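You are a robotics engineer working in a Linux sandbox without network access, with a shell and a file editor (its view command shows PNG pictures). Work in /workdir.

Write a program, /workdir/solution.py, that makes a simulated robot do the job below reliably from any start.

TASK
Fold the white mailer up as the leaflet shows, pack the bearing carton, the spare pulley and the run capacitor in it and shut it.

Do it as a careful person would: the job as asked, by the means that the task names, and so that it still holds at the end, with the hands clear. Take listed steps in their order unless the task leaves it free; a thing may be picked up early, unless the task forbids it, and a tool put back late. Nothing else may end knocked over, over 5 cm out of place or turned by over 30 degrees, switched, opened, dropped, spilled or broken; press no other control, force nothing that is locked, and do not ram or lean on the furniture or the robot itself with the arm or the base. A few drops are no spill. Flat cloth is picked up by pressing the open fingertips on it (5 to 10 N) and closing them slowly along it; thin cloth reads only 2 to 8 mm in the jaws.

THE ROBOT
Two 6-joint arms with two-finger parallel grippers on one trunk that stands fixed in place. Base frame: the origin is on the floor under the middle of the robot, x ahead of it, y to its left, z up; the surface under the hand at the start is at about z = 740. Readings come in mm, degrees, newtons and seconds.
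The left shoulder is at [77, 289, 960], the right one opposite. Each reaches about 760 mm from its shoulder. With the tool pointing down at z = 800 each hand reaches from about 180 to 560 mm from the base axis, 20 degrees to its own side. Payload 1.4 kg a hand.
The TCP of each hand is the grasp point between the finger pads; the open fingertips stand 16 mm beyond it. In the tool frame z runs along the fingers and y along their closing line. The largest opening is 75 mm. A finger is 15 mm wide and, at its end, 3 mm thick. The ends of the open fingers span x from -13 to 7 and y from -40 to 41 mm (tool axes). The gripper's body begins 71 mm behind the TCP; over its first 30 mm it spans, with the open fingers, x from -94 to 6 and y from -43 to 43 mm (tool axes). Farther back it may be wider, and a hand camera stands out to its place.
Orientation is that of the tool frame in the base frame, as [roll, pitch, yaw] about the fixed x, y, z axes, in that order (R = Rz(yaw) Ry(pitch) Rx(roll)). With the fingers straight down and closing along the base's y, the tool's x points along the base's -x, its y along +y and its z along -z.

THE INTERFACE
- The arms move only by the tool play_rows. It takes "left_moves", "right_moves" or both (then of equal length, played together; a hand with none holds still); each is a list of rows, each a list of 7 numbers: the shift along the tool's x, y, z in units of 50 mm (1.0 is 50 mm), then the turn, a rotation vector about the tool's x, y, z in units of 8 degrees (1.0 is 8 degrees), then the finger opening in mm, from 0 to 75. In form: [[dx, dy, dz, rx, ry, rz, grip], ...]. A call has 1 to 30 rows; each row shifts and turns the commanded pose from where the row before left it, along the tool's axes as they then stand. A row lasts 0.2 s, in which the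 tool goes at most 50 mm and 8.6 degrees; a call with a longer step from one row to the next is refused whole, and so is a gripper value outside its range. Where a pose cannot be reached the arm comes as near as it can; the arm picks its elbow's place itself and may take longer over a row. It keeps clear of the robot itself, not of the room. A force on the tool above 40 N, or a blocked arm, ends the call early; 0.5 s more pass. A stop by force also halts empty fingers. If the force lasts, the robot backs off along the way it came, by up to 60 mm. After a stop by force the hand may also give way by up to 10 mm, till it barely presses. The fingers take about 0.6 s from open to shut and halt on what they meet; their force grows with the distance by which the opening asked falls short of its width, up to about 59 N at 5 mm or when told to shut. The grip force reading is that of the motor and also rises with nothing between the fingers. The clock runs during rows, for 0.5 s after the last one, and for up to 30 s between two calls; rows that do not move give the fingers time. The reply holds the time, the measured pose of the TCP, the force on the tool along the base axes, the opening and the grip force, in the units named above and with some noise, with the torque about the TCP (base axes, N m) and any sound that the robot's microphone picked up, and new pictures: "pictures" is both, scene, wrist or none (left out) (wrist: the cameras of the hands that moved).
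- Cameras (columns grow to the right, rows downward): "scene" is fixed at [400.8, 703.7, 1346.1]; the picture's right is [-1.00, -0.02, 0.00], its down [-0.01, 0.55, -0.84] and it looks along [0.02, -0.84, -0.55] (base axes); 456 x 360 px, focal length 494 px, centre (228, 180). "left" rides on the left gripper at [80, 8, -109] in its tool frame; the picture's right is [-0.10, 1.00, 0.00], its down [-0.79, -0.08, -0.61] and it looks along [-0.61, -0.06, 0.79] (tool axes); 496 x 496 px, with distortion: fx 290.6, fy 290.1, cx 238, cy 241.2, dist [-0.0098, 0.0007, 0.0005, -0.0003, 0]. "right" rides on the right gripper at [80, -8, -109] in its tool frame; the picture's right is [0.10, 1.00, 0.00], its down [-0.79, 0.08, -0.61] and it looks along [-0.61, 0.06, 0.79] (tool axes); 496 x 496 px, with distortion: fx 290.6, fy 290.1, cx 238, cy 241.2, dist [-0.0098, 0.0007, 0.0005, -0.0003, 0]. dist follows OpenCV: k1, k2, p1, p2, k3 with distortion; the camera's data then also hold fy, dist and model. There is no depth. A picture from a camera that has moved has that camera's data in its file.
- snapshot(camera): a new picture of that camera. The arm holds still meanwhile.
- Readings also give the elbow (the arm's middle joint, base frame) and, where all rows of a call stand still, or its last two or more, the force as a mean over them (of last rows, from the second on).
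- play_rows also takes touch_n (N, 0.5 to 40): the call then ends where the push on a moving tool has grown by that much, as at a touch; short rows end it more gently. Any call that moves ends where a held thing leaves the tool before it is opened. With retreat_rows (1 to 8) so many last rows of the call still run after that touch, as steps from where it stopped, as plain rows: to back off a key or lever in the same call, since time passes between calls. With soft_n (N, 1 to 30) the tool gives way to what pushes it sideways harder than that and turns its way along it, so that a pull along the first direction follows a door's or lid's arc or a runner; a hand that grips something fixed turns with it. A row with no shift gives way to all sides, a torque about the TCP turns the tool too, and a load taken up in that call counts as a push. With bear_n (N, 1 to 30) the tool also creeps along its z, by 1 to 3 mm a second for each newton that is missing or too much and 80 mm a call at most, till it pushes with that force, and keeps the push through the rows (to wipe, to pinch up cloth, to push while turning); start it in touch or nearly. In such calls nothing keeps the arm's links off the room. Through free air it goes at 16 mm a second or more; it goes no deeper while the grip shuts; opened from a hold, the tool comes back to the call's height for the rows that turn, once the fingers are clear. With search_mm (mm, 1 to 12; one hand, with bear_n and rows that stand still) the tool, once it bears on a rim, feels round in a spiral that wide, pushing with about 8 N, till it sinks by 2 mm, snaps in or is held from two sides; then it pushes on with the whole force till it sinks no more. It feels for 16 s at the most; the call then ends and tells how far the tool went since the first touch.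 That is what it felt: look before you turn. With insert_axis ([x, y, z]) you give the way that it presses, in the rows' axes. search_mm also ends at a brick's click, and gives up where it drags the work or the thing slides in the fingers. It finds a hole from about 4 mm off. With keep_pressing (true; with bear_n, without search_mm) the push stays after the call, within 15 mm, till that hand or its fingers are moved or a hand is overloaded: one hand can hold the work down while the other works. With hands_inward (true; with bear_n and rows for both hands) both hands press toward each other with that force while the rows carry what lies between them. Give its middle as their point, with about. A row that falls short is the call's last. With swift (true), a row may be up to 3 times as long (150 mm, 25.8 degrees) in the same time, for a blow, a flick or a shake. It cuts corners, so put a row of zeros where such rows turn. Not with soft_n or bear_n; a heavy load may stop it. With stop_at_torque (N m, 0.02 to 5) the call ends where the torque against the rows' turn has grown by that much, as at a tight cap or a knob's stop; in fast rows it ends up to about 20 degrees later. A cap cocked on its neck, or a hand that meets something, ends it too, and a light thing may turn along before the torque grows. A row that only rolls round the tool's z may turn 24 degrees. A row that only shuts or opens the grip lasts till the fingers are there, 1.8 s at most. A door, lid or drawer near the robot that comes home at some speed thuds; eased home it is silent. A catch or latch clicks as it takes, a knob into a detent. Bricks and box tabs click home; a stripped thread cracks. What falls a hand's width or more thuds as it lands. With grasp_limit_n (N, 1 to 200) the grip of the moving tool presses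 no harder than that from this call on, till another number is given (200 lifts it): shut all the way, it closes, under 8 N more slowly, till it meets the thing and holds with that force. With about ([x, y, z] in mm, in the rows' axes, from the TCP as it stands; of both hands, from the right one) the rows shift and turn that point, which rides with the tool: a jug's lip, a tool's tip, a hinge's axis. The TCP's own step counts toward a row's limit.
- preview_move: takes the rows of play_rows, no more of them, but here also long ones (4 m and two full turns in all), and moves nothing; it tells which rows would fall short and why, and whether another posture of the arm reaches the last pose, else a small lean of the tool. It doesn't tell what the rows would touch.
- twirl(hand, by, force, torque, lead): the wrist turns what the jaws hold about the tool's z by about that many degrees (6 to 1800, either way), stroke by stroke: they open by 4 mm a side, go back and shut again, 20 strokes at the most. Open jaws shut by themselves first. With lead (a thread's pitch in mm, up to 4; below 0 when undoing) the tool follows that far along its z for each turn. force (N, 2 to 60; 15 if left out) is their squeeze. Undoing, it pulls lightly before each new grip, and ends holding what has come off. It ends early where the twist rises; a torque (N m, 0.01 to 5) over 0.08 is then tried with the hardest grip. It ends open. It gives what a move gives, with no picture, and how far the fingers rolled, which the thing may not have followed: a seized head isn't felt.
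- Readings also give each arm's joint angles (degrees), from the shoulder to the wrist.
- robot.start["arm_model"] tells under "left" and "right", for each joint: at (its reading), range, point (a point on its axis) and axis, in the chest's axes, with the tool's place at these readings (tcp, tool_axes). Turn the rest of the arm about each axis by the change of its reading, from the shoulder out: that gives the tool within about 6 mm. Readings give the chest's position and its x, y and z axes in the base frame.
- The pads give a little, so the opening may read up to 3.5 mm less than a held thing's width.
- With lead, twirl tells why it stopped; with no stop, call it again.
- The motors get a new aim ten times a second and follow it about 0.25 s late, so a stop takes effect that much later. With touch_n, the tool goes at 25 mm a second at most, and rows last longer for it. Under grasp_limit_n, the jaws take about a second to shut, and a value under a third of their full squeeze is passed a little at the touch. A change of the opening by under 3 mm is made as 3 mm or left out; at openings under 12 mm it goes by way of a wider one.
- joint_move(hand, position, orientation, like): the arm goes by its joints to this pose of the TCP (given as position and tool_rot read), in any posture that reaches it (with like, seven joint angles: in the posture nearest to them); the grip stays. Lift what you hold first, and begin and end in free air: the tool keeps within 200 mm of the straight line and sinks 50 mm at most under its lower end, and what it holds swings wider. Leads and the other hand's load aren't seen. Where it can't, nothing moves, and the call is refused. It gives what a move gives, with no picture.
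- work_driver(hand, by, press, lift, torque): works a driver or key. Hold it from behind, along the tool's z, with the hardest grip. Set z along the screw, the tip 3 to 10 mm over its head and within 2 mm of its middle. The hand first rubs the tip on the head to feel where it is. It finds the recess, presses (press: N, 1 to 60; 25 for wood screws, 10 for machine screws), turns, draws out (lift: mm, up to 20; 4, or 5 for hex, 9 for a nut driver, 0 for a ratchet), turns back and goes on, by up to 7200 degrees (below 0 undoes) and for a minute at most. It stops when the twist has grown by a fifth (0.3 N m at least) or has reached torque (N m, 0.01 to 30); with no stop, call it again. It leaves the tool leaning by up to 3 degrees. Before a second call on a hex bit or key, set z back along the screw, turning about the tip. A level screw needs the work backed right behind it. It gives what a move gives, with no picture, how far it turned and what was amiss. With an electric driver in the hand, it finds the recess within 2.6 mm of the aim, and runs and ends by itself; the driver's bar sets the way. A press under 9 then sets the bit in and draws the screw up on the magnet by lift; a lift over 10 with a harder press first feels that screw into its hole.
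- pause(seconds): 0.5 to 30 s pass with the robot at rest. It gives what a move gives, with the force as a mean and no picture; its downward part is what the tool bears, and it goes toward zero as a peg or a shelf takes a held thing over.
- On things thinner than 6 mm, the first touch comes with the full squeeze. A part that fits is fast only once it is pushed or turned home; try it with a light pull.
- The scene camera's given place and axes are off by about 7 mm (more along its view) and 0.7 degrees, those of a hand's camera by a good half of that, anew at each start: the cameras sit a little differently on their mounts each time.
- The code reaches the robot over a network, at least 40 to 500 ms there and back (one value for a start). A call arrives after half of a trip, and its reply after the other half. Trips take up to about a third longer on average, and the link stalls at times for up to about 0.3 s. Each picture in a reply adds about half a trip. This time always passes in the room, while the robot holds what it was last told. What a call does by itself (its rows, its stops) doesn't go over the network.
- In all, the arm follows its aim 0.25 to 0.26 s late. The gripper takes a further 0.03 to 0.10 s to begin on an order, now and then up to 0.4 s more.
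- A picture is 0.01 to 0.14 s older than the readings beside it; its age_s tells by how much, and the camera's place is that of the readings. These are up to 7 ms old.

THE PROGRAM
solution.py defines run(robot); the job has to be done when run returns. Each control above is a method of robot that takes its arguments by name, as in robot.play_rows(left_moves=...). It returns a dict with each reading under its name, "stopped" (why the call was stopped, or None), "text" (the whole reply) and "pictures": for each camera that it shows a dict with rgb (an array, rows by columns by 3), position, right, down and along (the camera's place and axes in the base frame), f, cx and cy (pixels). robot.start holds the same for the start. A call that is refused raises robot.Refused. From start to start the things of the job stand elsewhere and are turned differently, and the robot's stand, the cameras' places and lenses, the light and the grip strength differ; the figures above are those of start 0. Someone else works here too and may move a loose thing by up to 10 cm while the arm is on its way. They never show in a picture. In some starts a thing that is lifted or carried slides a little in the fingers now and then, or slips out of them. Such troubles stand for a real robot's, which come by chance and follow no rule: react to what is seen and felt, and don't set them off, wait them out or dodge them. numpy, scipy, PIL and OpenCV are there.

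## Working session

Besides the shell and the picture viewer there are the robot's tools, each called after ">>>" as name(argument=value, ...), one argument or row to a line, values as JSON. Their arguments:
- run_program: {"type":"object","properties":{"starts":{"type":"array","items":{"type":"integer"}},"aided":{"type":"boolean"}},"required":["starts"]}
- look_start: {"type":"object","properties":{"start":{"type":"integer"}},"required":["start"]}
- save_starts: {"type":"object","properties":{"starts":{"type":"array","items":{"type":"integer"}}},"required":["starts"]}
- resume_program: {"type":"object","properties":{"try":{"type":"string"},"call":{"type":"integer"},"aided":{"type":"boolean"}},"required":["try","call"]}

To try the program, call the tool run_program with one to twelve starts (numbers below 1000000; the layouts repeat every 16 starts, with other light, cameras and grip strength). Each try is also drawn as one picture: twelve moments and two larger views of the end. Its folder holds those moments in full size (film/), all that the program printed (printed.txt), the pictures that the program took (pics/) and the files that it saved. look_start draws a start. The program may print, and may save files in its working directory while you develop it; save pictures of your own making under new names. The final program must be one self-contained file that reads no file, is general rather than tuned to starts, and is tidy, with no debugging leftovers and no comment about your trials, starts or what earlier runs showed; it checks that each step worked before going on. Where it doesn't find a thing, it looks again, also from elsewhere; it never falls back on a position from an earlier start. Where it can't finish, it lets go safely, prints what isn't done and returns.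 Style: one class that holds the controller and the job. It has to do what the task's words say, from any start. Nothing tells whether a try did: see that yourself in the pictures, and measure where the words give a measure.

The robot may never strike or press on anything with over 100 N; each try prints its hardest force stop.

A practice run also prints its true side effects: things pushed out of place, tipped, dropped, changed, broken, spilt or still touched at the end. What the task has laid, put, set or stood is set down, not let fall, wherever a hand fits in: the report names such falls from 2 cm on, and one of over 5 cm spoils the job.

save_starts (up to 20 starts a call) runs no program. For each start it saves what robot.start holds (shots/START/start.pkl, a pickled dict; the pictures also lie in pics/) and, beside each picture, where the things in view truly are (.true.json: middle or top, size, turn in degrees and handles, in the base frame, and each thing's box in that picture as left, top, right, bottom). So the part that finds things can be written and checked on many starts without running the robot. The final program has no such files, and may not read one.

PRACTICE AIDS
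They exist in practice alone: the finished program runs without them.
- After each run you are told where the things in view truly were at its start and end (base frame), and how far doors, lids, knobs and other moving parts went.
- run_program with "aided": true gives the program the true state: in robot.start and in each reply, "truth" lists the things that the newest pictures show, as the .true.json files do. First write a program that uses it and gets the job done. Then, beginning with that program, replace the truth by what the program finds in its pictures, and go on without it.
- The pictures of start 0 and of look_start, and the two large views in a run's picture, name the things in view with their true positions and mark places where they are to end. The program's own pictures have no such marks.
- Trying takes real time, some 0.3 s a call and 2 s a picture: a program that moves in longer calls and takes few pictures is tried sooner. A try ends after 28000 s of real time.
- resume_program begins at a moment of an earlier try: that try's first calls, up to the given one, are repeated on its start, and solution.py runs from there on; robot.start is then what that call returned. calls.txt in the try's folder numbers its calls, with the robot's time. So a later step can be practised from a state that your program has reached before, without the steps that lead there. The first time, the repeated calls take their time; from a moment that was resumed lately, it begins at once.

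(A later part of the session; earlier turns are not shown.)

```bash
cd /workdir; cat p/look.py; cat p/dev.py | sed -n 1,130p
```

```text
    # ------------------------------------------------------------ looking

    def view(self, camera, spread, picture=None):
        """A new picture (or the given one) from a camera whose pose is known to within a spread."""
        if picture is None:
            self.call('snapshot', camera=camera)
            picture = self.reply['pictures'][camera]
        q, pose = None, self.scene
        if camera in HANDS:
            tool = camera_axes(picture) @ self.mount[camera][1].T
            q = joints(camera, picture['position'] - tool @ self.mount[camera][0], tool)[0]
            pose = camera_pose(camera, q, self.error[camera], self.mount[camera])
        balls = [arm_balls(hand, *self.here(hand)[:2], self.gap(hand)) for hand in HANDS]
        balls += [body_balls(hand, self.read_joints(hand)) for hand in HANDS]
        return make_view(camera, picture, q, *pose, spread, np.vstack(balls), self.tint[camera])

    def go_look(self, hand, target, pitch, side, roll=0, distance=330, heading=None, avoid=NOTHING):
        """Point the hand's camera at a target, about as given: leaning ahead and to the left, and rolled."""
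        if heading is None:
            heading = np.degrees(np.arctan2(*(target - SHOULDER[hand])[1::-1]))

        def make(flip, pitch, side, roll, distance):
            aimed = turn(UP * heading) @ turn(-EY * pitch) @ turn(EX * side) @ axes(-UP, EY)
            key = key_at(target - aimed[:, 2] * distance, aimed @ turn(UP * roll) @ turn(EY * 20), OPEN, at=CAMERA)
            return [key, backed(key, -25, -10)]

        ranges = [(pitch - 30, pitch, pitch + 40), (side - 25, side, side + 25), (roll - 60, roll, roll + 60),
                  (distance - 50, distance, distance + 120)]
        self.travel(hand, make(*self.choose(Move(hand, make, ranges, flips=(1,)), avoid))[0])

    def middle(self):
        return self.on('floor', (0, 25, 0))

    def watch(self, hand, avoid=NOTHING):
        """Take the hand out of the way, to its own side, and keep its camera on the mailer."""
        moved = self.watching[hand] is None or np.linalg.norm(self.watching[hand] - self.middle()) > 50
        if moved or self.clearance(hand, self.key[hand], avoid) < 12:
            try:
                self.go_look(hand, self.middle() + UP * 30, 15, SIDE[hand] * 45, 0, 500, 0, avoid)
            except Stuck:
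                self.go_look(hand, SHOULDER[hand] + (330, -SIDE[hand] * 30, -220), 0, 0, 0, 440, 0)
            self.watching[hand] = self.middle()

    def expect(self, change, spread):
        """Note what a move should have done to the mailer, and how far that may be off."""
        self.shape.update(change)
        self.doubt.update({name: max(spread * (0.35 if name == 'yaw' else 1), self.doubt[name]) for name in change})
        self.seen_from = dict.fromkeys(HANDS)

    def observe(self, hand, *needed):
        """Look at the mailer, if need be from several sides, until its place and the named creases are known."""
        other = 'scene' if self.squeezing[OTHER[hand]] else OTHER[hand]
        views = [self.view(hand, (0.6, 0.15)), self.view(other, (2.5, 0.4))]
        fixed = [f'{side} {part}' for side in self.latched for part in SIDE_PARTS]
        least = {**{name: 1 if name in fixed or abs(self.shape[name]) < 3 else 2.4 for name in CREASES}, 'x': 7, 'y': 7, 'yaw': 2.5}
        spread = {name: max(self.doubt[name], least.get(name, 0.01)) for name in FLAT}
        for attempt, (pitch, side) in enumerate([(30, 0), (20, 35 * SIDE[hand]), (20, -30 * SIDE[hand]), (0, 0)]):
            fit = recognise(views, self.shape, spread, fixed)
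            known = all(fit.doubt[name] < {'yaw': 0.8}.get(name, 3.2) and name not in fit.lost for name in (*PLACE, *needed))
            surprising = any(abs(fit.shape[name] - self.shape[name]) > 2.5 * spread[name] + 4 for name in (*PLACE, *CREASES))
            known &= attempt > 1 or not (surprising or fit.found < 0.55 or fit.shape['tipped'] != self.shape['tipped'])
            if fit.found > (0.42 if surprising else 0.35) and (known or attempt == 3):
                self.shape, self.doubt = {**fit.shape, 'tilt': 0.0}, fit.doubt
                self.seen_from[hand] = self.key[hand]
                self.follow_parts(fit.views)
                return fit.views
            if attempt < 3:
                self.go_look(hand, self.middle() + UP * 30, pitch, side, 0, 330 if fit.found > 0.55 else 420)
                views = [self.view(hand, (0.6, 0.15)), *views[:3]]
        raise Stuck('the mailer is not recognised')

    def approach(self, move, *needed):
        """Go to the first waypoint of a move and make sure of the mailer from there; returns the move's values."""
        hand = move.hand
        for _ in range(3):
            values = self.choose(move)
            first, second = move.make(*values)[:2]
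            self.travel(hand, first)
            seen = self.seen_from[hand]
            if seen is None or np.linalg.norm(seen.p - first.p) > 60 or any(self.doubt[name] > 3.2 for name in needed):
                self.observe(hand, *needed)
            keys = move.make(*values)
            if np.linalg.norm(keys[1].p - second.p) < 12 and np.linalg.norm(turn_of(keys[1].R.T @ second.R)) < 10:
                if np.linalg.norm(keys[0].p - self.key[hand].p) > 3:
                    self.travel(hand, keys[0])
                return values
        raise Stuck('the mailer does not keep still')

    def note_part(self, part, centre, yaw, *_):
        """Note where a part lies, unless another is known to lie there; of turns that look alike, keep to the known one."""
        if part in self.blocks:
            alike = np.diff(PARTS[part].turns)[0]
            yaw -= alike * np.round((yaw - turn_of(self.blocks[part][1])[2]) / alike)
        if all(np.linalg.norm(self.blocks[other][0] - centre) > 28 for other in PARTS if other in self.blocks and other != part):
            self.blocks[part] = centre, turn(UP * yaw), PARTS[part].half

    def follow_parts(self, views):
        """Bring the places of the parts up to date; one that is not seen where it lay is forgotten, and looked for."""
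        masks = [part_mask(view, self.shape) for view in views]
        for part in PARTS:
            if part in self.blocks and part not in self.packed:
                quality, weight, centre, yaw = fit_part(views, masks, self.shape, part, self.blocks[part][0])
                rivals = (fit_part(views, masks, self.shape, other, centre)[0] for other in PARTS if other != part)
                if weight > 0.45 and (quality < 0.7 or quality < max(rivals)):
                    del self.blocks[part]
                elif weight > 0.3 and quality > 0.78:
                    self.note_part(part, centre, yaw)
        missing = [part for part in PARTS if part not in self.blocks and part not in self.packed]
        if missing:
            for part, pose in find_parts(views, self.shape, self.room, missing).items():
                self.note_part(part, *pose)

    def search(self):
        """Look over the table and into the mailer for the parts whose places are not known."""
        room = self.room
        looks = [(room.origin + room.R @ (x, room.front + y, 0), 27) for x, y in ((-270, 230), (-430, 300), (150, 150))]
        for target, pitch in (looks[0], (self.on('floor', ZERO), 0), *looks[1:]):
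            if all(part in self.blocks or part in self.packed for part in PARTS):
                return
            if pitch == 0 and len(self.latched) > 1:
                self.packed |= set(self.look_inside()) - set(self.blocks)
            else:
                self.follow_parts(self.look_over(target, pitch + self.random.uniform(-7, 7), self.random.uniform(-15, 15)))

    def look_inside(self):
        return parts_inside(self.look_over(self.on('floor', ZERO), 0, self.random.uniform(-8, 8))[0], self.shape)

    def look_over(self, target, pitch, side):
        """Pictures of a place on the table, from the nearer hand and from the fixed camera."""
        hand = min(HANDS, key=lambda hand: np.linalg.norm(target - SHOULDER[hand]))
        self.watch(OTHER[hand])
        self.go_look(hand, target, pitch, side, 0, 330 + 2.5 * pitch)
        return [self.view(hand, (1, 0.2)), self.view('scene', (2.5, 0.4))]

    def find_blank(self):
        """Find the flat mailer anywhere in reach."""
        views = [self.view(camera, (8, 3), picture) for camera, picture in self.robot.start['pictures'].items()]
        anywhere = {**FLAT, 'x': 370, 'y': -100, 'yaw': -90}, {**dict.fromkeys(FLAT, 0.01), 'x': 130, 'y': 150, 'yaw': 100}
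        for hand, y in (('right', -200), ('left', 150), ('right', 0), (None, 0)):
            fits = sorted((locate([view], *anywhere) for view in views), key=lambda fit: -fit.score)
            if fits[0].found > 0.65 and fits[0].score > 35:
                self.shape = fits[0].shape
                self.note_room([fit for fit in fits if fit.found > 0.55 and fit.score > 15])
                return
            if hand:
                self.go_look(hand, np.array([400, y, TABLE]), 20, 0, 0, 420)
                views = [self.view(hand, (8, 3)), self.view('scene', (8, 3))]
        raise Stuck('the mailer is nowhere to be seen')

    def sight(self, camera, fits):
        """Add a picture of the flat mailer to the fits, if it shows enough of it."""
        view = self.view(camera, (7, 0.7) if camera == 'scene' else (8, 3))
        for spread in (16, 50):
            fit = locate([view], self.shape, {**dict.fromkeys(FLAT, 0.01), 'x': spread, 'y': spread, 'yaw': spread / 4})
            if fit.found > 0.6 and fit.score > 15:
                self.tint[camera] += np.median(view.warmth[(card_mask(fit.views[0], fit.shape) > 0) & (view.card > 0.5)]) / 2
                view.strengths.clear()
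                fits.append(fit)
                self.shape = fit.shape if spread > 16 else self.shape
                return

    def survey(self):
        """Look at the flat mailer from many postures: that tells the arms' errors, and shows the table and the parts."""
        self.find_blank()
        for _ in range(3):
            fits = []
            self.watch('left')
            for hand in ('right', 'left'):
                for pitch, side, roll in SURVEY:
                    try:
                        self.go_look(hand, self.middle(), pitch, side, roll, 280)
                    except Stuck:
                        continue
                    self.sight(hand, fits)
                if fits:
                    self.note_room(fits)
                self.watch(hand)
            for camera in (*HANDS, 'scene'):
                self.sight(camera, fits)
            errors, scene, shape, misses = calibrate([sighting(fit) for fit in fits], self.mount, self.scene, self.shape)
            cameras = [fit.views[0].camera for fit in fits]
            if min(map(cameras.count, HANDS)) > 4 and np.sort(misses)[-2] < 5:
                break
        else:
            raise Stuck('the arms cannot be calibrated')
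        self.error, self.scene, self.shape = errors, scene, shape
        self.key = {hand: self.here(hand) for hand in HANDS}
        self.note_room(fits)
        self.observe('left')
        self.search()

    def note_room(self, fits):
        """Find the free part of the table; what lies behind it and to its right counts as walls."""
        views, (floor, centre) = [copy(fit.views[0]) for fit in fits], frame(self.shape, 'floor')
        for view, fit in zip(views, fits):
            t, R = sighting(fit)[2:4]
            view.t, view.R = floor @ t + centre, floor @ R
        room = self.room = find_room(views, self.shape)
        for name, low, high in (('leaflet', (room.board - 10, room.back + 10, 0), (room.right, room.back + 200, 300)),
                                ('beside', (room.right + 5, room.front + 130, -300), (room.right + 600, room.back + 200, 280))):
            self.blocks[name] = room.origin + room.R @ np.add(low, high) / 2, room.R, np.subtract(high, low) / 2


import sys, pickle, json, traceback, time
np.set_printoptions(precision=1, suppress=True, linewidth=200)
def things(t):
    if isinstance(t, dict): t = t.get('things', t)
    return {x['name'].replace('white mailer ', ''): x for x in t or []}
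TNAME = {'front': 'front wall', 'back': 'back wall', 'lid': 'lid', 'tuck': 'tuck flap'}
for _s in HANDS:
    TNAME.update({f'{_s} front ear': f'{_s} front ear', f'{_s} back ear': f'{_s} back ear', f'{_s} outer': f'{_s} outer wall', f'{_s} top': f'{_s} wall top', f'{_s} inner': f'{_s} inner wall', f'{_s} wing': f'{_s} lid wing'})
def short(n): return ''.join(w[0] for w in n.split()) if ' ' in n else n
def true_shape(T,shape,ref):
    shape={**FLAT,**shape}
    for n,t in TNAME.items():
        if t in T: shape[n]=T[t]['now']
    zs=[T[t]['pivot'][2] for t in ('front wall','left outer wall','right outer wall') if t in T]
    if zs: shape['tipped']=float(min(zs)>756)
    R = turn(UP * ref[2]); cal = lambda p: R @ np.array(p, float) + (*ref[:2], 0); A, B = [], []
    for n, t in TNAME.items():
        if t in T:
            Rs, ts = frame({**shape, 'x': 0, 'y': 0, 'yaw': 0, 'tilt': 0}, n); P = PANELS[n]
            mid = np.r_[P.hinge[:2] + np.abs(cross(P.out, UP))[:2] * (P.outline.min(0) + P.outline.max(0)) / 2, 0]
            if 'wing' not in n and 'ear' not in n: A.append((Rs @ mid + ts)[:2]); B.append(cal(T[t]['pivot'])[:2])
    if len(A)>2:
        A, B = np.array(A) @ (1, 1j), np.array(B) @ (1, 1j); r = np.sum((B - B.mean()) * np.conj(A - A.mean())); r /= abs(r); c = B.mean() - r * A.mean()
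        shape.update(x=c.real, y=c.imag, yaw=np.degrees(np.angle(r)))
    return shape
class Dev(MailerJob):
    SKIP = ('seat_tabs', 'tucking', 'cramped', 'play', 'settle', 'cpu', 'robot', 'reply', 'out', 'T', 'pics', 't0')
    def __init__(self, robot):
        self.n = 0; self.out = open('out.txt', 'w', buffering=1); self.ref = None; self.T = {}; self.pics = []; self.t0 = time.time(); self.marks = 0
        if len(robot.start.get('pictures') or ()) < 3: self.robot, self.reply = robot, robot.start
        else: super().__init__(robot)
    def resume(self, run, n): self.load(f'/workdir/runs/{run}/st{n}.pkl'); self.n = n
    def resume_ob(self, run, n):
        d = pickle.load(open(f'/workdir/runs/{run}/ob{n}.pkl', 'rb')); self.load(d['before']); self.shape = {**FLAT, **d['after']}; self.doubt = dict.fromkeys(FLAT, 1.0); self.n = n
    def tell(self, label, cams=('left', 'right', 'scene')):
        self.T = {}
        for cam in cams: self.call('snapshot', camera=cam)
        t = true_shape(self.T, self.shape, self.ref); z = {short(k): round(self.T[TNAME[k]]['pivot'][2] - 741.5) for k in ('left outer', 'right outer', 'front', 'back') if TNAME[k] in self.T}
        self.say('  T', self.n, label, np.array([t[k] for k in PLACE]).round().astype(int), ' '.join(f'{short(k)}={t[k]:.0f}' for k in CREASES if TNAME[k] in self.T and abs(t[k]) > 2.5 and k.split()[0] not in self.latched), z)
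    def say(self, *a): print(*a, file=self.out)
    def state(self): return {k: (v if k not in ('key', 'seen_from') else {h: x and tuple(x) for h, x in v.items()}) if k != 'room' else v and tuple(v) for k, v in self.__dict__.items() if k not in self.SKIP}
    def keep(self): pickle.dump(self.state(), open(f'st{self.n}.pkl', 'wb'))
    def load(self, f):
        self.__dict__.update(pickle.load(open(f, 'rb')) if isinstance(f, str) else f); self.room = self.room and Room(*self.room)
        self.shape = {**FLAT, **self.shape}; self.doubt = {**FLAT, **self.doubt}; self.cramped = []; self.body_margin = 0; self.packed = set(self.packed)
        for k in ('key', 'seen_from'): setattr(self, k, {h: x and Key(*x) for h, x in getattr(self, k).items()})
    def call(self, control, **a):
        t = time.time(); self.cpu = getattr(self, 'cpu', 0)
        if t - self.t0 > 7000: raise TimeoutError
        try: super().call(control, **a); self.cpu += time.time() - t
        except Stuck as e: self.say('REFUSED', self.n, e); raise
        finally: self.n += 1
        if control == 'snapshot': self.T.update(things(self.reply.get('truth'))); return
        txt = [l for l in self.reply['text'].split('\n') if not l.startswith(('left_', 'right_', 'time', 'chest', 'left joints', 'right joints', 'stops so far'))]
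        if txt: self.say('TXT', self.n, ' '.join(txt)[:170])
    def choose(self, move, avoid=NOTHING):
        name = move.make.__qualname__.split('.')[1]; v = super().choose(move, avoid)
        if name != 'go_look':
            keys = move.make(*v); o = self.arm(OTHER[move.hand])
            self.say('  plan', move.hand[0], name, f'q{min(self.aim(move.hand, k)[1] for k in keys):.0f} gap{min(self.clearance(move.hand, k, o, move.touch) for k in keys):.0f}', v[0], np.array(v[1:]).round())
        return v
    def search(self):
        if not all(p in self.blocks or p in self.packed for p in PARTS):
            self.T = {}; self.pics = []; before = pickle.loads(pickle.dumps(self.state())); miss = [p[:3] for p in PARTS if p not in self.blocks and p not in self.packed]
            try: super().search()
            finally: self.say('  SEARCH', self.n, miss, len(self.pics), self.parts()); pickle.dump(dict(pics=self.pics, T=self.T, before=before), open(f'se{self.n}.pkl', 'wb'))
    def look_inside(self):
        self.T = {}; n = len(self.pics); r = super().look_inside(); F, c = frame(true_shape(self.T, self.shape, self.ref), 'floor')
        pickle.dump(dict(pics=self.pics[n:], T=self.T, before=self.state()), open(f'in{self.n}.pkl', 'wb'))
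        self.say('  INSIDE', self.n, {p[:3]: np.round(x).astype(int).tolist() for p, x in r.items()}, 'true', {p[:3]: np.round((turn(UP * self.ref[2]) @ self.T[p]['centre'] + (*self.ref[:2], 0) - c) @ F).astype(int).tolist() for p in PARTS if p in self.T})
        return r
    def shift_inside(self, *a): r = super().shift_inside(*a); self.say('  SHIFT', self.n, a, r); return r
    def squeeze(self, hand, force):
        g = super().squeeze(hand, force); self.gaps = getattr(self, 'gaps', []) + [round(g)]; return g
    def off(self, hand):
        k, h = self.key[hand], self.here(hand); F = frame(self.shape, 'floor')[0]; c = frame(self.shape, 'floor')[1] - UP * CARD / 2
        tips = [(h.p + h.R @ (TIP + s * EY * self.gap(hand) / 2) - c) @ F for s in (1, -1)]
        self.say('   at', self.n, *tips, 'turn', turn_of(h.R @ k.R.T) @ F, 'F', np.array(self.reply[hand + '_ft_force']) @ F, 'gap', self.gap(hand))
    ABORT = {}; VERBOSE = ()
    def move(self, hand, keys, **o):
        r = super().move(hand, keys, **o); f = sys._getframe(1)
        if f.f_code.co_name in self.VERBOSE: self.tell(f'{f.f_code.co_name}:{f.f_lineno}', (OTHER[hand], hand)); self.off(hand)
        elif f.f_code.co_name == 'roll_side' and self.T and f.f_locals.get('i', -1) in (0, 1, 3) and not isinstance(self, globals().get('Off', int)):
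            self.tell(f"roll{f.f_locals.get('i', '')}", (OTHER[hand], hand))
            if self.ABORT.get(len(self.latched)) == f.f_locals.get('i', -1):
                del self.ABORT[len(self.latched)]; self.let_go(hand, [backed(self.key[hand], 70, 20)], step=15); raise Stuck('forced')
        return r
    def slide(self, place): self.say('  SLIDE', self.n, np.round(place)); return super().slide(place)
    def drag(self, part, goal, *a): self.say('  DRAG', self.n, part, self.blocks[part][0][:2].round(), goal[:2].round()); return super().drag(part, goal, *a)
    def view(self, camera, spread, picture=None):
        v = super().view(camera, spread, picture); self.pics.append(dict(n=self.n, camera=camera, lens=v.lens, q=v.q, t=v.t, R=v.R, spread=spread, tint=self.tint[camera], arms={h: (*self.here(h)[:2], self.gap(h), self.read_joints(h)) for h in HANDS})); return v
    def repeat(self, what, done, step, tries):
        def marked():
            self.keep(); self.say(f'== {self.n} {what} ({time.time()-self.t0:.0f}s)'); step()
        super().repeat(what, done, marked, tries)
    def trouble(self, what, trouble): self.say('TROUBLE', self.n, what, trouble, '' if isinstance(trouble, Stuck) else traceback.format_exc()[-700:])
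    def survey(self):
        try: super().survey()
        finally:
            if self.ref is None: pickle.dump(dict(pics=self.pics, T=self.T), open('survey.pkl', 'wb'))
        self.say('SURVEY', self.n, np.array([*self.place().values()]), 'ref', self.ref, 'room', round(turn_of(self.room.R)[2]), np.array(self.room[2:]), self.parts(), f'{time.time()-self.t0:.0f}s'); self.keep()
    def parts(self):
        out = []
        for n in PARTS:
            if n in self.T and n not in self.packed:
                c = turn(UP * self.ref[2]) @ self.T[n]['centre'] + (*self.ref[:2], 0); m = 180 if n[0] == 'r' else 90
                if n not in self.blocks: out.append(n[:3] + '?'); continue
                e = np.linalg.norm((self.blocks[n][0] - c)[:2]); a = 0 if n[0] == 's' else (turn_of(self.blocks[n][1])[2] - self.T[n]['yaw'] - self.ref[2] + m / 2) % m - m / 2
                if e > 8 or abs(a) > 10: out.append(f'{n[:3]}:{e:.0f}/{a:.0f}')
        return ' '.join(out)
    def observe(self, hand, *needed):
        if self.ref is None:
            pickle.dump(dict(pics=self.pics, T=self.T), open('survey.pkl', 'wb'))
            t = true_shape(self.T, FLAT, (0, 0, 0)); d = self.shape['yaw'] - t['yaw']
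            self.ref = np.r_[np.array([self.shape['x'], self.shape['y']]) - turn(UP * d)[:2, :2] @ (t['x'], t['y']), d] if self.T else np.zeros(3)
        self.T = {}; self.pics = []; before = self.state(); before = pickle.loads(pickle.dumps(before)); n0 = self.n
        try: return super().observe(hand, *needed)
        finally:
            t = true_shape(self.T, self.shape, self.ref); s = self.shape
            pickle.dump(dict(pics=self.pics, T=self.T, before=before, after=dict(s), needed=needed), open(f'ob{self.n}.pkl', 'wb'))
            bad = ' '.join(f'{short(k)}:{wrap(s[k]-t[k]):.0f}' for k in FLAT if abs(wrap(s[k] - t[k])) > (0.5 if k == 'tipped' else 1.5 if k == 'yaw' else 3.5 if k in PLACE else 4.5) and not (k.split()[0] in self.latched and 'wing' not in k))
            self.say('#', self.n, hand[0], len(self.pics), np.array([t[k] for k in PLACE]).round().astype(int), ' '.join(f'{short(k)}={t[k]:.0f}' for k in CREASES if abs(t[k]) > 2.5 and not (k.split()[0] in self.latched and 'wing' not in k)) + ' TIPPED' * int(t['tipped']), '!! ' * bool(bad) + bad, self.parts(), 'g' + str(self.gaps) if getattr(self, 'gaps', 0) else ''); self.gaps = []
def run(robot):
    c = Dev(robot)
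    try: exp(c)
    except Stuck as e: c.say('STUCK', e)
    except Exception: c.say(traceback.format_exc()[-700:])
    c.keep(); c.say('END', c.n, f'{time.time()-c.t0:.0f}s, in calls {c.cpu:.0f}s')
```

```bash
cd /workdir; sed -n 290,492p p/sight.py; grep -n "PARTS" -A8 p/base.py | sed -n 1,60p
```

```text
                other = locate(views, guess, wide)
                if other.score > fit.score + 5 * bool(width):
                    fit, expected = other, guess
    lost = {name: 25 for name in CREASES if name not in fixed and any(carries(name, other) for other in fit.lost)}
    if lost:
        bent = locate(views, {**expected, **{name: fit.shape[name] for name in PLACE}}, {**spread, **lost})
        fit = bent if bent.score > fit.score + 5 and len(bent.lost) <= len(fit.lost) else fit
    return fit


def sighting(fit):
    """From the fit to one picture: the camera's pose as seen from the mailer, and the weights for its errors."""
    view, (R, t) = fit.views[0], frame(fit.shape, 'floor')
    doubt = np.linalg.inv(3 * view.information + 1e-6 * np.eye(6)) + np.diag([.5, .5, .5, .1, .1, .1]) ** 2
    return view.camera, view.q, (view.t - t) @ R, R.T @ view.R, np.linalg.cholesky(np.linalg.inv(doubt)).T


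def calibrate(sightings, mounts, scene, shape):
    """The errors of both arms, the scene camera's pose and the flat mailer's place that explain the sightings best.

    Also returns how badly each sighting is explained.
    """
    mean = np.r_[ERROR_MEAN, ERROR_MEAN, np.zeros(6), [shape[name] for name in PLACE]]
    spread = np.r_[ERROR_SPREAD, ERROR_SPREAD, 8, 8, 8, .7, .7, .7, 50, 50, 10]

    def unpack(x):
        left, right, shift, twist, place = np.split(mean + spread * x, [19, 38, 41, 44])
        return {'left': left, 'right': right}, (scene[0] + shift, turn(twist) @ scene[1]), {**shape, **dict(zip(PLACE, place))}

    def misses(x):
        errors, fixed, flat = unpack(x)
        floor, centre = frame(flat, 'floor')
        found = [x]
        for camera, q, t, R, weights in sightings:
            true_t, true_R = fixed if camera == 'scene' else camera_pose(camera, q, errors[camera], mounts[camera])
            found.append(weights @ np.r_[true_t - centre - floor @ t, turn_of(true_R @ (floor @ R).T)])
        return np.concatenate(found)

    x = least_squares(misses, 0 * mean, max_nfev=3).x
    result = least_squares(misses, x, loss='soft_l1', f_scale=2, max_nfev=10)
    return *unpack(result.x), np.linalg.norm(result.fun[len(x):].reshape(-1, 6), axis=1)


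# ---------------------------------------------------------------- seeing the table and the parts

def from_above(view, image, points):
    """An image's values at points, and how much they count: nothing where the camera does not see them."""
    pixels, depth = project(view, points)
    return look_up(image, pixels), (look_up(view.robot, pixels) > depth) * (depth > 60) * np.minimum(400 / depth, 1.5)


def grid(centre, R, half, step):
    """Points of a level square; rows run along R's second axis, columns along its first."""
    line = np.arange(-half, half + 1, step)
    return centre + line[None, :, None] * R[:, 0] + line[:, None, None] * R[:, 1]


def card_mask(view, shape):
    mask = np.zeros(view.red.shape, 'u1')
    for R, t, panel in zip(*frames(shape), PANELS.values()):
        cv2.fillConvexPoly(mask, np.clip(project(view, panel.outline @ R[:, :2].T + t)[0], -3000, 3000).astype('i4'), 1)
    return cv2.dilate(mask, np.ones((7, 7)))


Room = namedtuple('Room', 'origin R left right front back board')


def find_room(views, shape):
    """The free rectangle of the table round the mailer, and where the leaflet behind it ends on the left."""
    origin, half, step = np.array([shape['x'], shape['y'], TABLE]), 150, 5
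    points = grid(origin, np.eye(3), half * step, step)
    votes, weights = 0, 0.3
    for view in views:
        top, weight = from_above(view, np.maximum(view.wood, card_mask(view, shape) * view.card), points)
        weight = weight * np.where(top > 0.5, 1, 0.25 + 0.25 * from_above(view, view.light, points)[0])
        votes, weights = votes + (2 * top - 1) * weight, weights + weight
    votes = (votes / weights).astype('f4')

    def ends(profile):
        total = np.r_[0, np.cumsum(profile - 1e-3)]
        return total[:half].argmin(), half + total[half:].argmax()

    def turned(angle):
        return cv2.warpAffine(votes, cv2.getRotationMatrix2D((half, half), float(angle), 1), votes.shape)

    def straightness(angle):
        sums = turned(angle).sum(0), turned(angle).sum(1)
        return sum(np.sum((line[2:] - line[:-2]) ** 2) for line in sums)

    votes *= ramp(np.linalg.norm(points - origin, axis=2), half * step, half * step - 150)
    square, rooms = max(np.arange(0, 90, 0.5), key=straightness), []
    for angle in (square - 180, square - 90):
        table = turned(angle)
        front, back = ends(table[:, half - 30:half + 20].sum(1))
        left, right = ends(table[front:back].sum(0))
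        board = left + np.cumsum(table[back + 3:back + 25, left:half].sum(0)).argmax()
        rooms.append(Room(origin, turn(UP * angle), *((np.array([left, right, front, back, board]) - half - 0.5) * step)))
    return max(rooms, key=lambda room: room.front + origin @ room.R[:, 1])


def part_mask(view, shape):
    """How much each pixel looks like one of the parts."""
    free, on_card = view.robot > 400, card_mask(view, shape) > 0
    bright = np.percentile(view.red[free], 70)
    card = np.clip(np.median(np.r_[view.red[free & on_card], bright]), bright - 0.4, bright)
    plain = np.where(on_card, ramp(card - view.red, 0.5, 0.75), 1) * (1 - view.wood)
    return np.maximum(plain, ramp(np.where(on_card, card, bright) - view.red, 1.0, 1.3))


def part_scores(view, mask, shape, part, centre, yaw, shifts):
    """At each of some shifts: how well a part's outline and top suit a picture, and how much that counts."""
    model, R = PARTS[part], turn(UP * yaw)

    def circle(count):
        angles = 45 + np.arange(count) * 360 / count
        return np.c_[cos(angles), sin(angles), 0 * angles]

    rim, up = (circle(16) if model.round else circle(4) * 2 ** 0.5) * model.body @ R.T, UP * model.body[2]
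    middle, depth = project(view, centre)
    hull = cv2.convexHull(project(view, centre + np.r_[rim + up, rim - up])[0].astype('f4'))[:, 0]
    hull = np.r_[hull, hull[:1]]
    run = np.r_[0, np.cumsum(np.linalg.norm(np.diff(hull, axis=0), axis=1))]
    border = np.array([np.interp(np.linspace(0, run[-1], 48, endpoint=False), run, line) for line in hull.T]).T
    top = project(view, centre + up + np.r_[circle(4) * 0.08, circle(18) * 0.5, circle(26) * 0.7] * model.body @ R.T)[0]
    pixels = np.r_[np.concatenate([middle + (border - middle) * k for k in (0.86, 0.95, 1.05, 1.14, 1.25, 1.4)]), top]
    rays = np.c_[(pixels - (view.lens['cx'], view.lens['cy'])) / view.lens['f'], np.ones(len(pixels))] @ view.R.T
    ground = view.t + rays * ((centre[2] - view.t[2]) / np.minimum(rays[:, 2:], -1e-3))
    pixels = pixels + (project(view, centre + shifts)[0] - middle)[:, None]
    seen = (look_up(view.robot, pixels) > max(depth, 400)) * ~(hits(shape, view.t, ground) < 0).any(0) * (depth > 60)
    outline = (look_up(mask, pixels[:, :288]) - 0.5) * seen[:, :288] @ np.repeat((.7, .7, -.7, -.7, -.6, -.6), 48) / 96
    red, warmth, solid = (look_up(image, pixels[:, 288:]) for image in (view.red, view.warmth, mask))
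    blue = ramp(-warmth, 0.35, 0.7).mean(1)
    bore = ramp(np.median(red[:, 4:], 1) - red[:, :4].mean(1), 0.05, 0.35)
    printed = ramp(np.abs(np.diff(red[:, 4:])).mean(1), 0.05, 0.14)
    look = (np.minimum(blue * 1.3, 0.8) - 0.35) * model.blue + 0.2 * (printed - bore) * model.printed - ramp(solid.mean(1), 0.7, 0)
    return outline + look, min(1, 350 / depth) * ramp(seen.mean(1), 0.6, 0.95)


def fit_part(views, masks, shape, part, centre):
    """The best pose of a part near a point: its score from 0 to about 1, how well it is in view, its centre and its turn."""
    centre = np.r_[centre[:2], TABLE + PARTS[part].half[2] + CARD * (panel_gaps(shape, centre[None] * (1, 1, 0) + UP * TABLE).min() < 2)]
    yaws = [0] if PARTS[part].round else range(0, 180, 15)
    for reach, step in ((18, 3), (4, 1)):
        shifts, found = grid(ZERO, np.eye(3), reach, step).reshape(-1, 3), []
        for yaw in yaws:
            fits, weights = np.swapaxes([part_scores(*pair, shape, part, centre, yaw, shifts) for pair in zip(views, masks)], 0, 1)
            weights = weights.mean(1, keepdims=True) ** 2
            total = np.sum(fits * weights, 0) / (weights.sum() + 0.01)
            found.append((total.max(), yaw, total.argmax(), np.sqrt(weights.sum())))
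        best, yaw, i, weight = max(found)
        centre, yaws = centre + shifts[i], [0] if PARTS[part].round else yaw + np.arange(-9, 10, 3)
    return best, weight, centre, yaw


def find_parts(views, shape, room, parts):
    """The centres and turns of those of the parts that can be seen on the table."""
    masks, step = [part_mask(view, shape) for view in views], 4
    points = grid(room.origin + UP * 14, room.R, 720, step)
    x, y = np.moveaxis((points - room.origin) @ room.R, 2, 0)[:2]
    votes, weights = 0, 0.2
    for view, mask in zip(views, masks):
        like, weight = from_above(view, mask, points)
        like, inner, outer = like * weight, (9, 9), (21, 21)
        votes = votes + np.maximum(1.2 * cv2.blur(like, inner) - 1.2 * cv2.blur(like, outer), 0)
        weights = weights + cv2.blur(weight, inner)
    votes = votes / np.sqrt(weights) * (x > room.left) * (x < room.right) * (y > room.front) * (y < room.back + 150 * (x < room.board))
    fits = []
    for _ in range(8):
        spot = points.reshape(-1, 3)[votes.argmax()]
        if votes.max() > 0.1:
            fits += [(*fit_part(views, masks, shape, part, spot), part) for part in PARTS]
        votes[np.linalg.norm(points - spot, axis=2) < 42] = 0
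    found = {}
    for quality, weight, centre, yaw, part in sorted(fits, key=lambda fit: -fit[0]):
        if quality > 0.88 and weight > 0.25 and part not in found and all(np.linalg.norm(centre - other[0]) > 35 for other in found.values()):
            found[part] = centre, yaw, quality
    return {part: found[part] for part in parts if part in found}


def parts_inside(view, shape):
    """Where in the folded mailer the parts lie.  In its shade, colour tells the carton and the pulley, print the capacitor."""
    floor, middle = frame(shape, 'floor')
    points = grid(middle + 20 * UP, floor, 82, 1)
    x, y = np.moveaxis((points - middle) @ floor, 2, 0)[:2]
    (red, weight), (warmth, _) = (from_above(view, image, points) for image in (view.red, view.warmth))
    hidden = (hits(shape, view.t, points.reshape(-1, 3)) < 0).any(0).reshape(x.shape)
    free = cv2.erode(((weight > 0) & ~hidden & (np.abs(y) < 57)).astype('u1'), np.ones((7, 7))) > 0
    if free.sum() < 6000:
        return {}
    cool = np.percentile(warmth[free], 60) - warmth
    blue = cv2.dilate(ramp(cool, 0.3, 0.6), np.ones((5, 5)))
    fine = cv2.blur(np.abs(cv2.GaussianBlur(red, (0, 0), 0.6) - cv2.GaussianBlur(red, (0, 0), 1.6)), (5, 5))
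    found = {}
    for part, look, size in (('bearing carton', blue, 55), ('spare pulley', ramp(cool, 0.025, 0.07), 47),
                             ('run capacitor', ramp(fine / np.percentile(fine[free], 30), 1.7, 3.8), 37)):
        disc = cv2.getStructuringElement(cv2.MORPH_ELLIPSE, (size, size))
        share = cv2.filter2D(look * free, -1, disc / disc.sum(), borderType=cv2.BORDER_CONSTANT)
        best = share > share.max() - 0.03
        if share.max() > 0.66:
            found[part] = x[best].mean(), y[best].mean()
            free &= np.hypot(x - found[part][0], y - found[part][1]) > 29
        free &= cv2.dilate(blue, np.ones((7, 7))) < 0.5
    return found
254:SIDE_PARTS = ('outer', 'top', 'inner', 'front ear', 'back ear')
255-PLACE, CREASES = ('x', 'y', 'yaw'), tuple(PANELS)[1:]
256-FLAT = dict.fromkeys([*PLACE, 'tilt', 'tipped', *CREASES], 0.0)
257-
258-
259-@lru_cache(512)
260-def _frames(values):
261-    shape = dict(zip(FLAT, values))
262-    yaw, tilt, tip = turn(UP * shape['yaw']), turn(-EY * shape['tilt']), turn(-EX * shape['back'] * shape['tipped'])
--
301:PARTS = {'bearing carton': Part(np.array([25, 25, 9]), np.array([25, 25, 9]), (-34, -9), range(0, 360, 90), False, 1, 0),
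302-         'spare pulley': Part(np.array([24, 24, 9.5]), np.array([24, 24, 9.5]), (18, 31), range(0, 360, 45), True, -1, -1),
303-         'run capacitor': Part(np.array([24, 22, 10]), np.array([24, 16, 10]), (33, -20), (0, 180), False, -1, 1)}
304-
305-# A stage of the work: the mailer's place that suits the arms best (its mirror image is as good), by how much that may
306-# be missed, how x follows yaw and yaw follows y, the spot that the fingers need, and how far out the wrist goes.
307-Stage = namedtuple('Stage', 'place slack skew spot wrist')
308-FRONT = Stage((360, -150, -135), (25, 120, 100), (0, 0), (0, -125), 0)
309-EARS = Stage((366, -170, -138), (17, 90, 11), (0, 0.22), (170, 85), 200)
```

```bash
cd /workdir; ls runs/072_start76/ | tr '\n' ' ' | cut -c1-900; cat w/t26.py; cat w/cp.py; sed -n 146,160p runs/072_start76/out.txt
```

```text
calls.txt film film.png ob104.pkl ob114.pkl ob119.pkl ob126.pkl ob134.pkl ob142.pkl ob149.pkl ob153.pkl ob161.pkl ob165.pkl ob172.pkl ob176.pkl ob181.pkl ob187.pkl ob193.pkl ob196.pkl ob204.pkl ob212.pkl ob220.pkl ob228.pkl ob235.pkl ob238.pkl ob247.pkl ob250.pkl ob258.pkl ob263.pkl ob271.pkl ob274.pkl ob281.pkl ob285.pkl ob292.pkl ob296.pkl ob302.pkl ob318.pkl ob322.pkl ob328.pkl ob336.pkl ob339.pkl ob346.pkl ob36.pkl ob384.pkl ob39.pkl ob393.pkl ob436.pkl ob440.pkl ob448.pkl ob45.pkl ob454.pkl ob457.pkl ob462.pkl ob465.pkl ob470.pkl ob473.pkl ob478.pkl ob481.pkl ob486.pkl ob489.pkl ob494.pkl ob497.pkl ob502.pkl ob505.pkl ob511.pkl ob514.pkl ob519.pkl ob52.pkl ob522.pkl ob527.pkl ob530.pkl ob535.pkl ob538.pkl ob542.pkl ob545.pkl ob551.pkl ob554.pkl ob559.pkl ob562.pkl ob567.pkl ob570.pkl ob577.pkl ob58.pkl ob580.pkl ob588.pkl ob597.pkl ob602.pkl ob613.pkl ob62.pkl ob69.pkl ob77.pkl ob85
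exec(open('/workdir/p/off.py').read())
c=Off(f'/workdir/runs/{sys.argv[1]}/st{sys.argv[2]}.pkl',False,True); c0=Off(f'/workdir/runs/{sys.argv[1]}/st{sys.argv[2]}.pkl',True); c.random=np.random.default_rng(0)
try: c.work()
except Stuck as e: print('STUCK',e)
print(c.notes); mosaic([plan_view(c0,c.plans[:2],'',0.6,extra=c.arrows)],1)
# cp.py RUN from to : pictures of snapshots between two call numbers -> w/v.png
import sys,glob,numpy as np,cv2
run,a,b=sys.argv[1],int(sys.argv[2]),int(sys.argv[3]); sel=sys.argv[4] if len(sys.argv)>4 else ''
snaps=[int(l.split()[0]) for l in open(f'/workdir/runs/{run}/calls.txt') if 'snapshot' in l]
fs=sorted(glob.glob(f'/workdir/runs/{run}/pics/*.png'),key=lambda f:int(f.split('/')[-1].split('_')[0])); fs=fs[len(fs)-len(snaps):]
ims=[]
for n,f in zip(snaps,fs):
    if a<=n<=b and sel in f.split('/')[-1]:
        im=cv2.imread(f); im=np.ascontiguousarray(im if 'scene' in f else im[::-1,::-1]); im=cv2.resize(im,(400,400)); cv2.putText(im,f"{n}{f.split('_')[-1][0]}",(5,20),0,0.7,(0,255,255),2); ims.append(im)
k=min(len(ims),4 if len(ims)>6 else 3)
while len(ims)%k: ims.append(ims[0]*0)
cv2.imwrite('/workdir/w/v.png',np.vstack([np.hstack(ims[i:i+k]) for i in range(0,len(ims),k)]))
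TROUBLE 454 pack the parts the left hand has no room 
# 457 l 2 [396 137 -84] front=90 back=90  bea:1/12 run:12/89 
== 457 pack the parts (1359s)
  plan l carrying q14 gap2 (180, -1) [8. 8.]
# 462 l 3 [396 137 -84] front=90 back=90   
TROUBLE 462 pack the parts the left hand has no room 
# 465 l 2 [396 137 -84] front=90 back=89  run:11/-82 
== 465 pack the parts (1402s)
  plan l carrying q10 gap2 (0, -1) [14.  2.]
# 470 l 3 [396 137 -84] front=90 back=89  spa? 
TROUBLE 470 pack the parts the left hand has no room 
# 473 l 2 [396 137 -84] front=90 back=89  run:13/-82 
== 473 pack the parts (1487s)
  plan l carrying q10 gap2 (0, -1) [13.  2.]
# 478 l 3 [396 137 -84] front=90 back=89   
```

```bash
cd /workdir; python3 w/cp.py 072_start76 450 458; cat p/off.py | cut -c1-260
```

```text
import sys,os,time,glob
exec(''.join(open('/workdir/p/'+f).read() for f in('base.py','sight.py','ctl.py','look.py','job.py','dev.py')))
def truth(k):
    T={}
    for f in glob.glob(f'/workdir/shots/{k}/**/*.true.json',recursive=True): T.update(things(json.load(open(f))))
    return T
def start(k): return pickle.load(open(f'/workdir/shots/{k}/start.pkl','rb'))
class Off(Dev):
    """runs the planners without a robot: moves are taken as done"""
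    def __init__(s,k,quiet=False,routes=True):
        s.quiet=quiet; s.routes=routes; s.n=0; s.t0=time.time(); s.seen=[]; s.rooms=[]; s.notes=[]; s.plans=[]; s.arrows=[]; s.T={}; s.pics=[]
        if isinstance(k,(str,dict)): s.load(k); s.reply={}; return
        MailerJob.__init__(s,SimpleNamespace(start=start(k))); T=truth(k); s.shape=true_shape(T,FLAT,(0,0,0)); s.shape.update(dict.fromkeys(CREASES,0.0))
        s.true_room(k,T)
        for n in PARTS: s.note_part(n,np.r_[T[n]['centre'][:2],TABLE+PARTS[n].half[2]],T[n]['yaw'])
        for h in HANDS: s.watch(h)
    def true_room(s,k,T):
        r=Room(*pickle.load(open('/workdir/w/rooms.pkl','rb'))[k]); r=r._replace(right=min(r.right,r.left+975))
        global find_room
        old=find_room; find_room=lambda *a: r; s.note_room([]); find_room=old
    def say(s,*a):
        if not s.quiet: print(*a)
    def keep(s): pass
    def trouble(s,what,t): s.say('TROUBLE',what,t); s.notes.append(f'TROUBLE {what}: {t}')
    def here(s,hand,grip=None): return s.key[hand] if grip is None else MailerJob.here(s,hand,grip)
    def play(s,hand,path,again=0,**o):
        s.key[hand]=path[-1]; s.watching[hand]=None; s.n+=1+len(path)//31; return True
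    def route(s,hand,goal): return super().route(hand,goal) if s.routes else [goal._replace(force=ZERO,change={},touch=())]
    def squeeze(s,hand,f):
        name=sys._getframe(1).f_code.co_name; s.n+=2
        g={'prise':63,'pick_up':2*PARTS[sys._getframe(1).f_locals.get('part','spare pulley')].half[0]-1.5,'seat_tabs':9,'carry':sys._getframe(1).f_locals.get('width',0)-1.5,'take':sys._getframe(1).f_locals.get('thickness',3)}.get(name,3)
        s.key[hand]=s.key[hand]._replace(grip=g); s.squeezing[hand]=True; s.clicks+=2; return g
    def gap(s,hand): return s.key[hand].grip
    def expect(s,change,spread):
        name=sys._getframe(1).f_code.co_name; change=dict(change)
        if name=='fold_lying':
            for f,a in change.items():
                if a>0: change[f]=(28 if a<27 else 62 if f=='front' else 81)
        if name=='bend_back': change['back']=0.59*sys._getframe(1).f_locals['keys'][-1].change['back']-14
        if name=='raise_front': change.update(front=86)
        if name=='slide':
            for t in np.linspace(0,1,12):
                sh={**s.shape,**{k:s.shape[k]+(change[k]-s.shape[k])*t for k in PLACE}}
                for n in PARTS:
                    if n in s.blocks and panel_gaps(sh,s.blocks[n][0][None]).min()<28 and 'plough '+n not in s.notes: s.notes.append('plough '+n)
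        if name=='fold_round': change={k:94 if 'wing' in k else 85 if 'ear' in k else v for k,v in change.items()}
        if name=='shut_lid': change={k:(91 if v==80 else v) if k=='lid' else v if v==90 else 56 if s.shape['tuck']>30 else 40 for k,v in change.items()}
        super().expect(change,spread)
    def observe(s,hand,*needed):
        s.doubt=dict.fromkeys(FLAT,1.0); s.seen_from[hand]=s.key[hand]; s.n+=2; s.seen.append((dict(s.key),dict(s.shape)))
    def search(s): pass
    def all_inside(s): s.look_over(s.on('floor',ZERO),0,0); return True
    def view(s,*a): return None
    def look_over(s,*a): return MailerJob.look_over(s,*a)
    def slide(s,place): s.notes.append('slide'+str(np.round(place).astype(int).tolist()).replace(' ','')); s.plans.append(s.shaped(dict(zip(PLACE,place)))); return super().slide(place)
    def drag(s,part,goal,*x):
        a=s.blocks[part][0]; s.notes.append(f'drag {part[0]} {reach(a):.0f}>{reach(goal):.0f}'); s.arrows.append((a,goal)); h='' if s.free_lines(part,goal[None],0)[0] else 'HOP'; r=super().drag(part,goal,*x); s.notes[-1]+=h+('' if r else 'NO'); return r
    def why(s,move,values):
        hand=move.hand
        for k in move.make(*values):
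            b=arm_balls(hand,k.p,k.R,k.grip); P,r=b[:,:3],b[:,3]; card=panel_gaps(s.shaped(k.change),P)-r; t=P[:,2]-r-TABLE; touch=(*move.touch,*k.touch)
            for n in touch:
                if n=='table' or n in INDEX: (t if n=='table' else card[INDEX[n]])[:FINGERS]=99
            i,j=np.unravel_index(card.argmin(),card.shape); q,room=s.aim(hand,k); o=s.arm(OTHER[hand])
            G={f'{short(list(PANELS)[i])}/b{j-FINGERS}':card.min(),'table':t.min(),'plank':(block_gaps(P,*PLANK)-r).min()-8,'arm':(cdist(P,o[:,:3])-r[:,None]-o[:,3]).min()-25,**{n[:4]:(block_gaps(P,*B)-r).min() for n,B in s.blocks.items() if n not in touch}}
            if room<3 or min(G.values())<3: print('    ',q.round(),f'room {room:.0f}',{n:round(g) for n,g in G.items() if g<6})
    def choose(s,move,avoid=NOTHING):
        name=move.make.__qualname__.split('.')[1]; other=np.vstack([s.arm(OTHER[move.hand]),avoid]); best=s.plan(move,other=other)
        if best[1]<2: best=min(best,s.plan(move,300,other))
        if name=='go_look' and best[1]<0 and len(avoid): s.notes.append('farpark'); raise Stuck('park')
        if name!='go_look' or best[1]<0: s.rooms.append((move.hand[0]+':'+name,round(best[1])))
        if name!='go_look': s.say('  plan',move.hand[0],name,np.array(best[:2]),best[2][0],np.array(best[2][1:]))
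        if best[1]<1 and not s.quiet: s.why(move,best[2])
        if best[1]<0 and name!='go_look':
            if move.touch: s.cramped.append((move,s.spot()))
            raise Stuck('no room '+name)
        return best[2]
def draw(scenes,views=((-60,30),(30,25)),size=330,f='/workdir/w/v.png',scale=0.62):
    ims=[]
    for keys,shape in scenes:
      for az,el in views:
        im=np.full((size,size,3),235,'u1'); az=az+shape['yaw']; d=np.array([cos(el)*cos(az),cos(el)*sin(az),sin(el)]); r=unit(cross(UP,d)); u=cross(d,r); c=np.array([shape['x'],shape['y'],830])
        pr=lambda P:np.c_[(P-c)@r*scale+size/2,-(P-c)@u*scale+size/2]; L=[]
        for n,P in PANELS.items():
            R,t=frame(shape,n); W=np.c_[P.outline,np.zeros(len(P.outline))]@R.T+t; L.append(((W.mean(0)-c)@d-(500 if W[:,2].max()<750 else 0),'p',W,int(170+70*abs(R[:,2]@unit([.3,.5,.8])))))
        for h,k in keys.items():
            for i,b in enumerate(arm_balls(h,k.p,k.R,k.grip)): L.append(((b[:3]-c)@d,'b',b,(200,60,60) if i==FINGERS+11 else (70,70,160) if h=='left' else (60,130,60)))
        for _,t,W,col in sorted(L,key=lambda x:x[0]):
            if t=='p': Q=pr(W).round().astype('i4'); cv2.fillPoly(im,[Q],(col,col,col-25)); cv2.polylines(im,[Q],True,(90,60,20),1)
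            else: q=tuple(pr(W[None,:3])[0].round().astype(int).tolist()); cv2.circle(im,q,max(1,int(W[3]*scale)),col,-1); cv2.circle(im,q,max(1,int(W[3]*scale)),(20,20,20),1)
        ims.append(im)
    mosaic(ims,4,f)
def mosaic(ims,k=3,f='/workdir/w/v.png'):
    k=min(k,len(ims)); ims=list(ims)
    while len(ims)%k: ims.append(ims[0]*0)
    cv2.imwrite(f,np.vstack([np.hstack(ims[i:i+k]) for i in range(0,len(ims),k)])[...,::-1])
def plan_view(c,shapes=(),label='',sc=0.27,extra=()):
    im=np.full((int(1000*sc),int(1450*sc),3),255,'u1'); pr=lambda P:np.c_[(650-np.atleast_2d(P)[:,1])*sc,(900-np.atleast_2d(P)[:,0])*sc].round().astype('i4'); r=c.room
    rect=lambda o,R,x0,x1,y0,y1:pr(o+np.array([(x0,y0,0),(x1,y0,0),(x1,y1,0),(x0,y1,0)])@R.T)
    cv2.fillPoly(im,[rect(r.origin,r.R,r.left,r.right,r.front,r.back)],(240,220,180))
    for n,(o,R,h) in c.blocks.items(): cv2.fillPoly(im,[rect(o,R,-h[0],h[0],-h[1],h[1])],{'l':(200,200,200),'s':(60,60,60),'r':(0,150,0)}.get(n[0],(0,0,255) if n in PARTS else (170,190,255)))
    for sh,col in zip([c.shape,*shapes],[(120,120,120),(255,0,0),(0,160,0)]):
        for n,P in PANELS.items(): R,t=frame(sh,n); cv2.polylines(im,[pr(P.outline@R[:,:2].T+t)],True,col,1)
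    for h in HANDS: cv2.circle(im,tuple(pr(SHOULDER[h])[0].tolist()),4,(0,0,0),-1); cv2.circle(im,tuple(pr(SHOULDER[h])[0].tolist()),int(520*sc),(150,150,255),1)
    for a,b in extra: cv2.arrowedLine(im,tuple(pr(a)[0].tolist()),tuple(pr(b)[0].tolist()),(200,0,200),1)
    cv2.putText(im,label,(3,14),0,0.45,(0,0,0),1); cv2.rectangle(im,(0,0),(im.shape[1]-1,im.shape[0]-1),(0,0,0)); return im
def overlay(view,shape,k=1.3):
    im=view.lens['rgb'].copy(); im[view.robot<400]=im[view.robot<400]//2+np.array([60,0,60],'u1'); im=cv2.resize(im,None,fx=k,fy=k); e=edges(shape,view)
    for p,f in zip(e.pixel,e.faint): cv2.circle(im,tuple(np.rint((p+.5)*k-.5).astype(int).tolist()),1,(0,90,255) if f else (255,0,0),-1)
    if view.camera!='scene': im=im[::-1,::-1][int(100*k):]
    return cv2.resize(np.ascontiguousarray(im),(int(496*k),int(396*k)))
def view_of(p):
    balls=[arm_balls(h,*p['arms'][h][:3]) for h in HANDS]+[body_balls(h,p['arms'][h][3]) for h in HANDS]
    return make_view(p['camera'],p['lens'],p['q'],p['t'],p['R'],p['spread'],np.vstack(balls),p['tint'])
```

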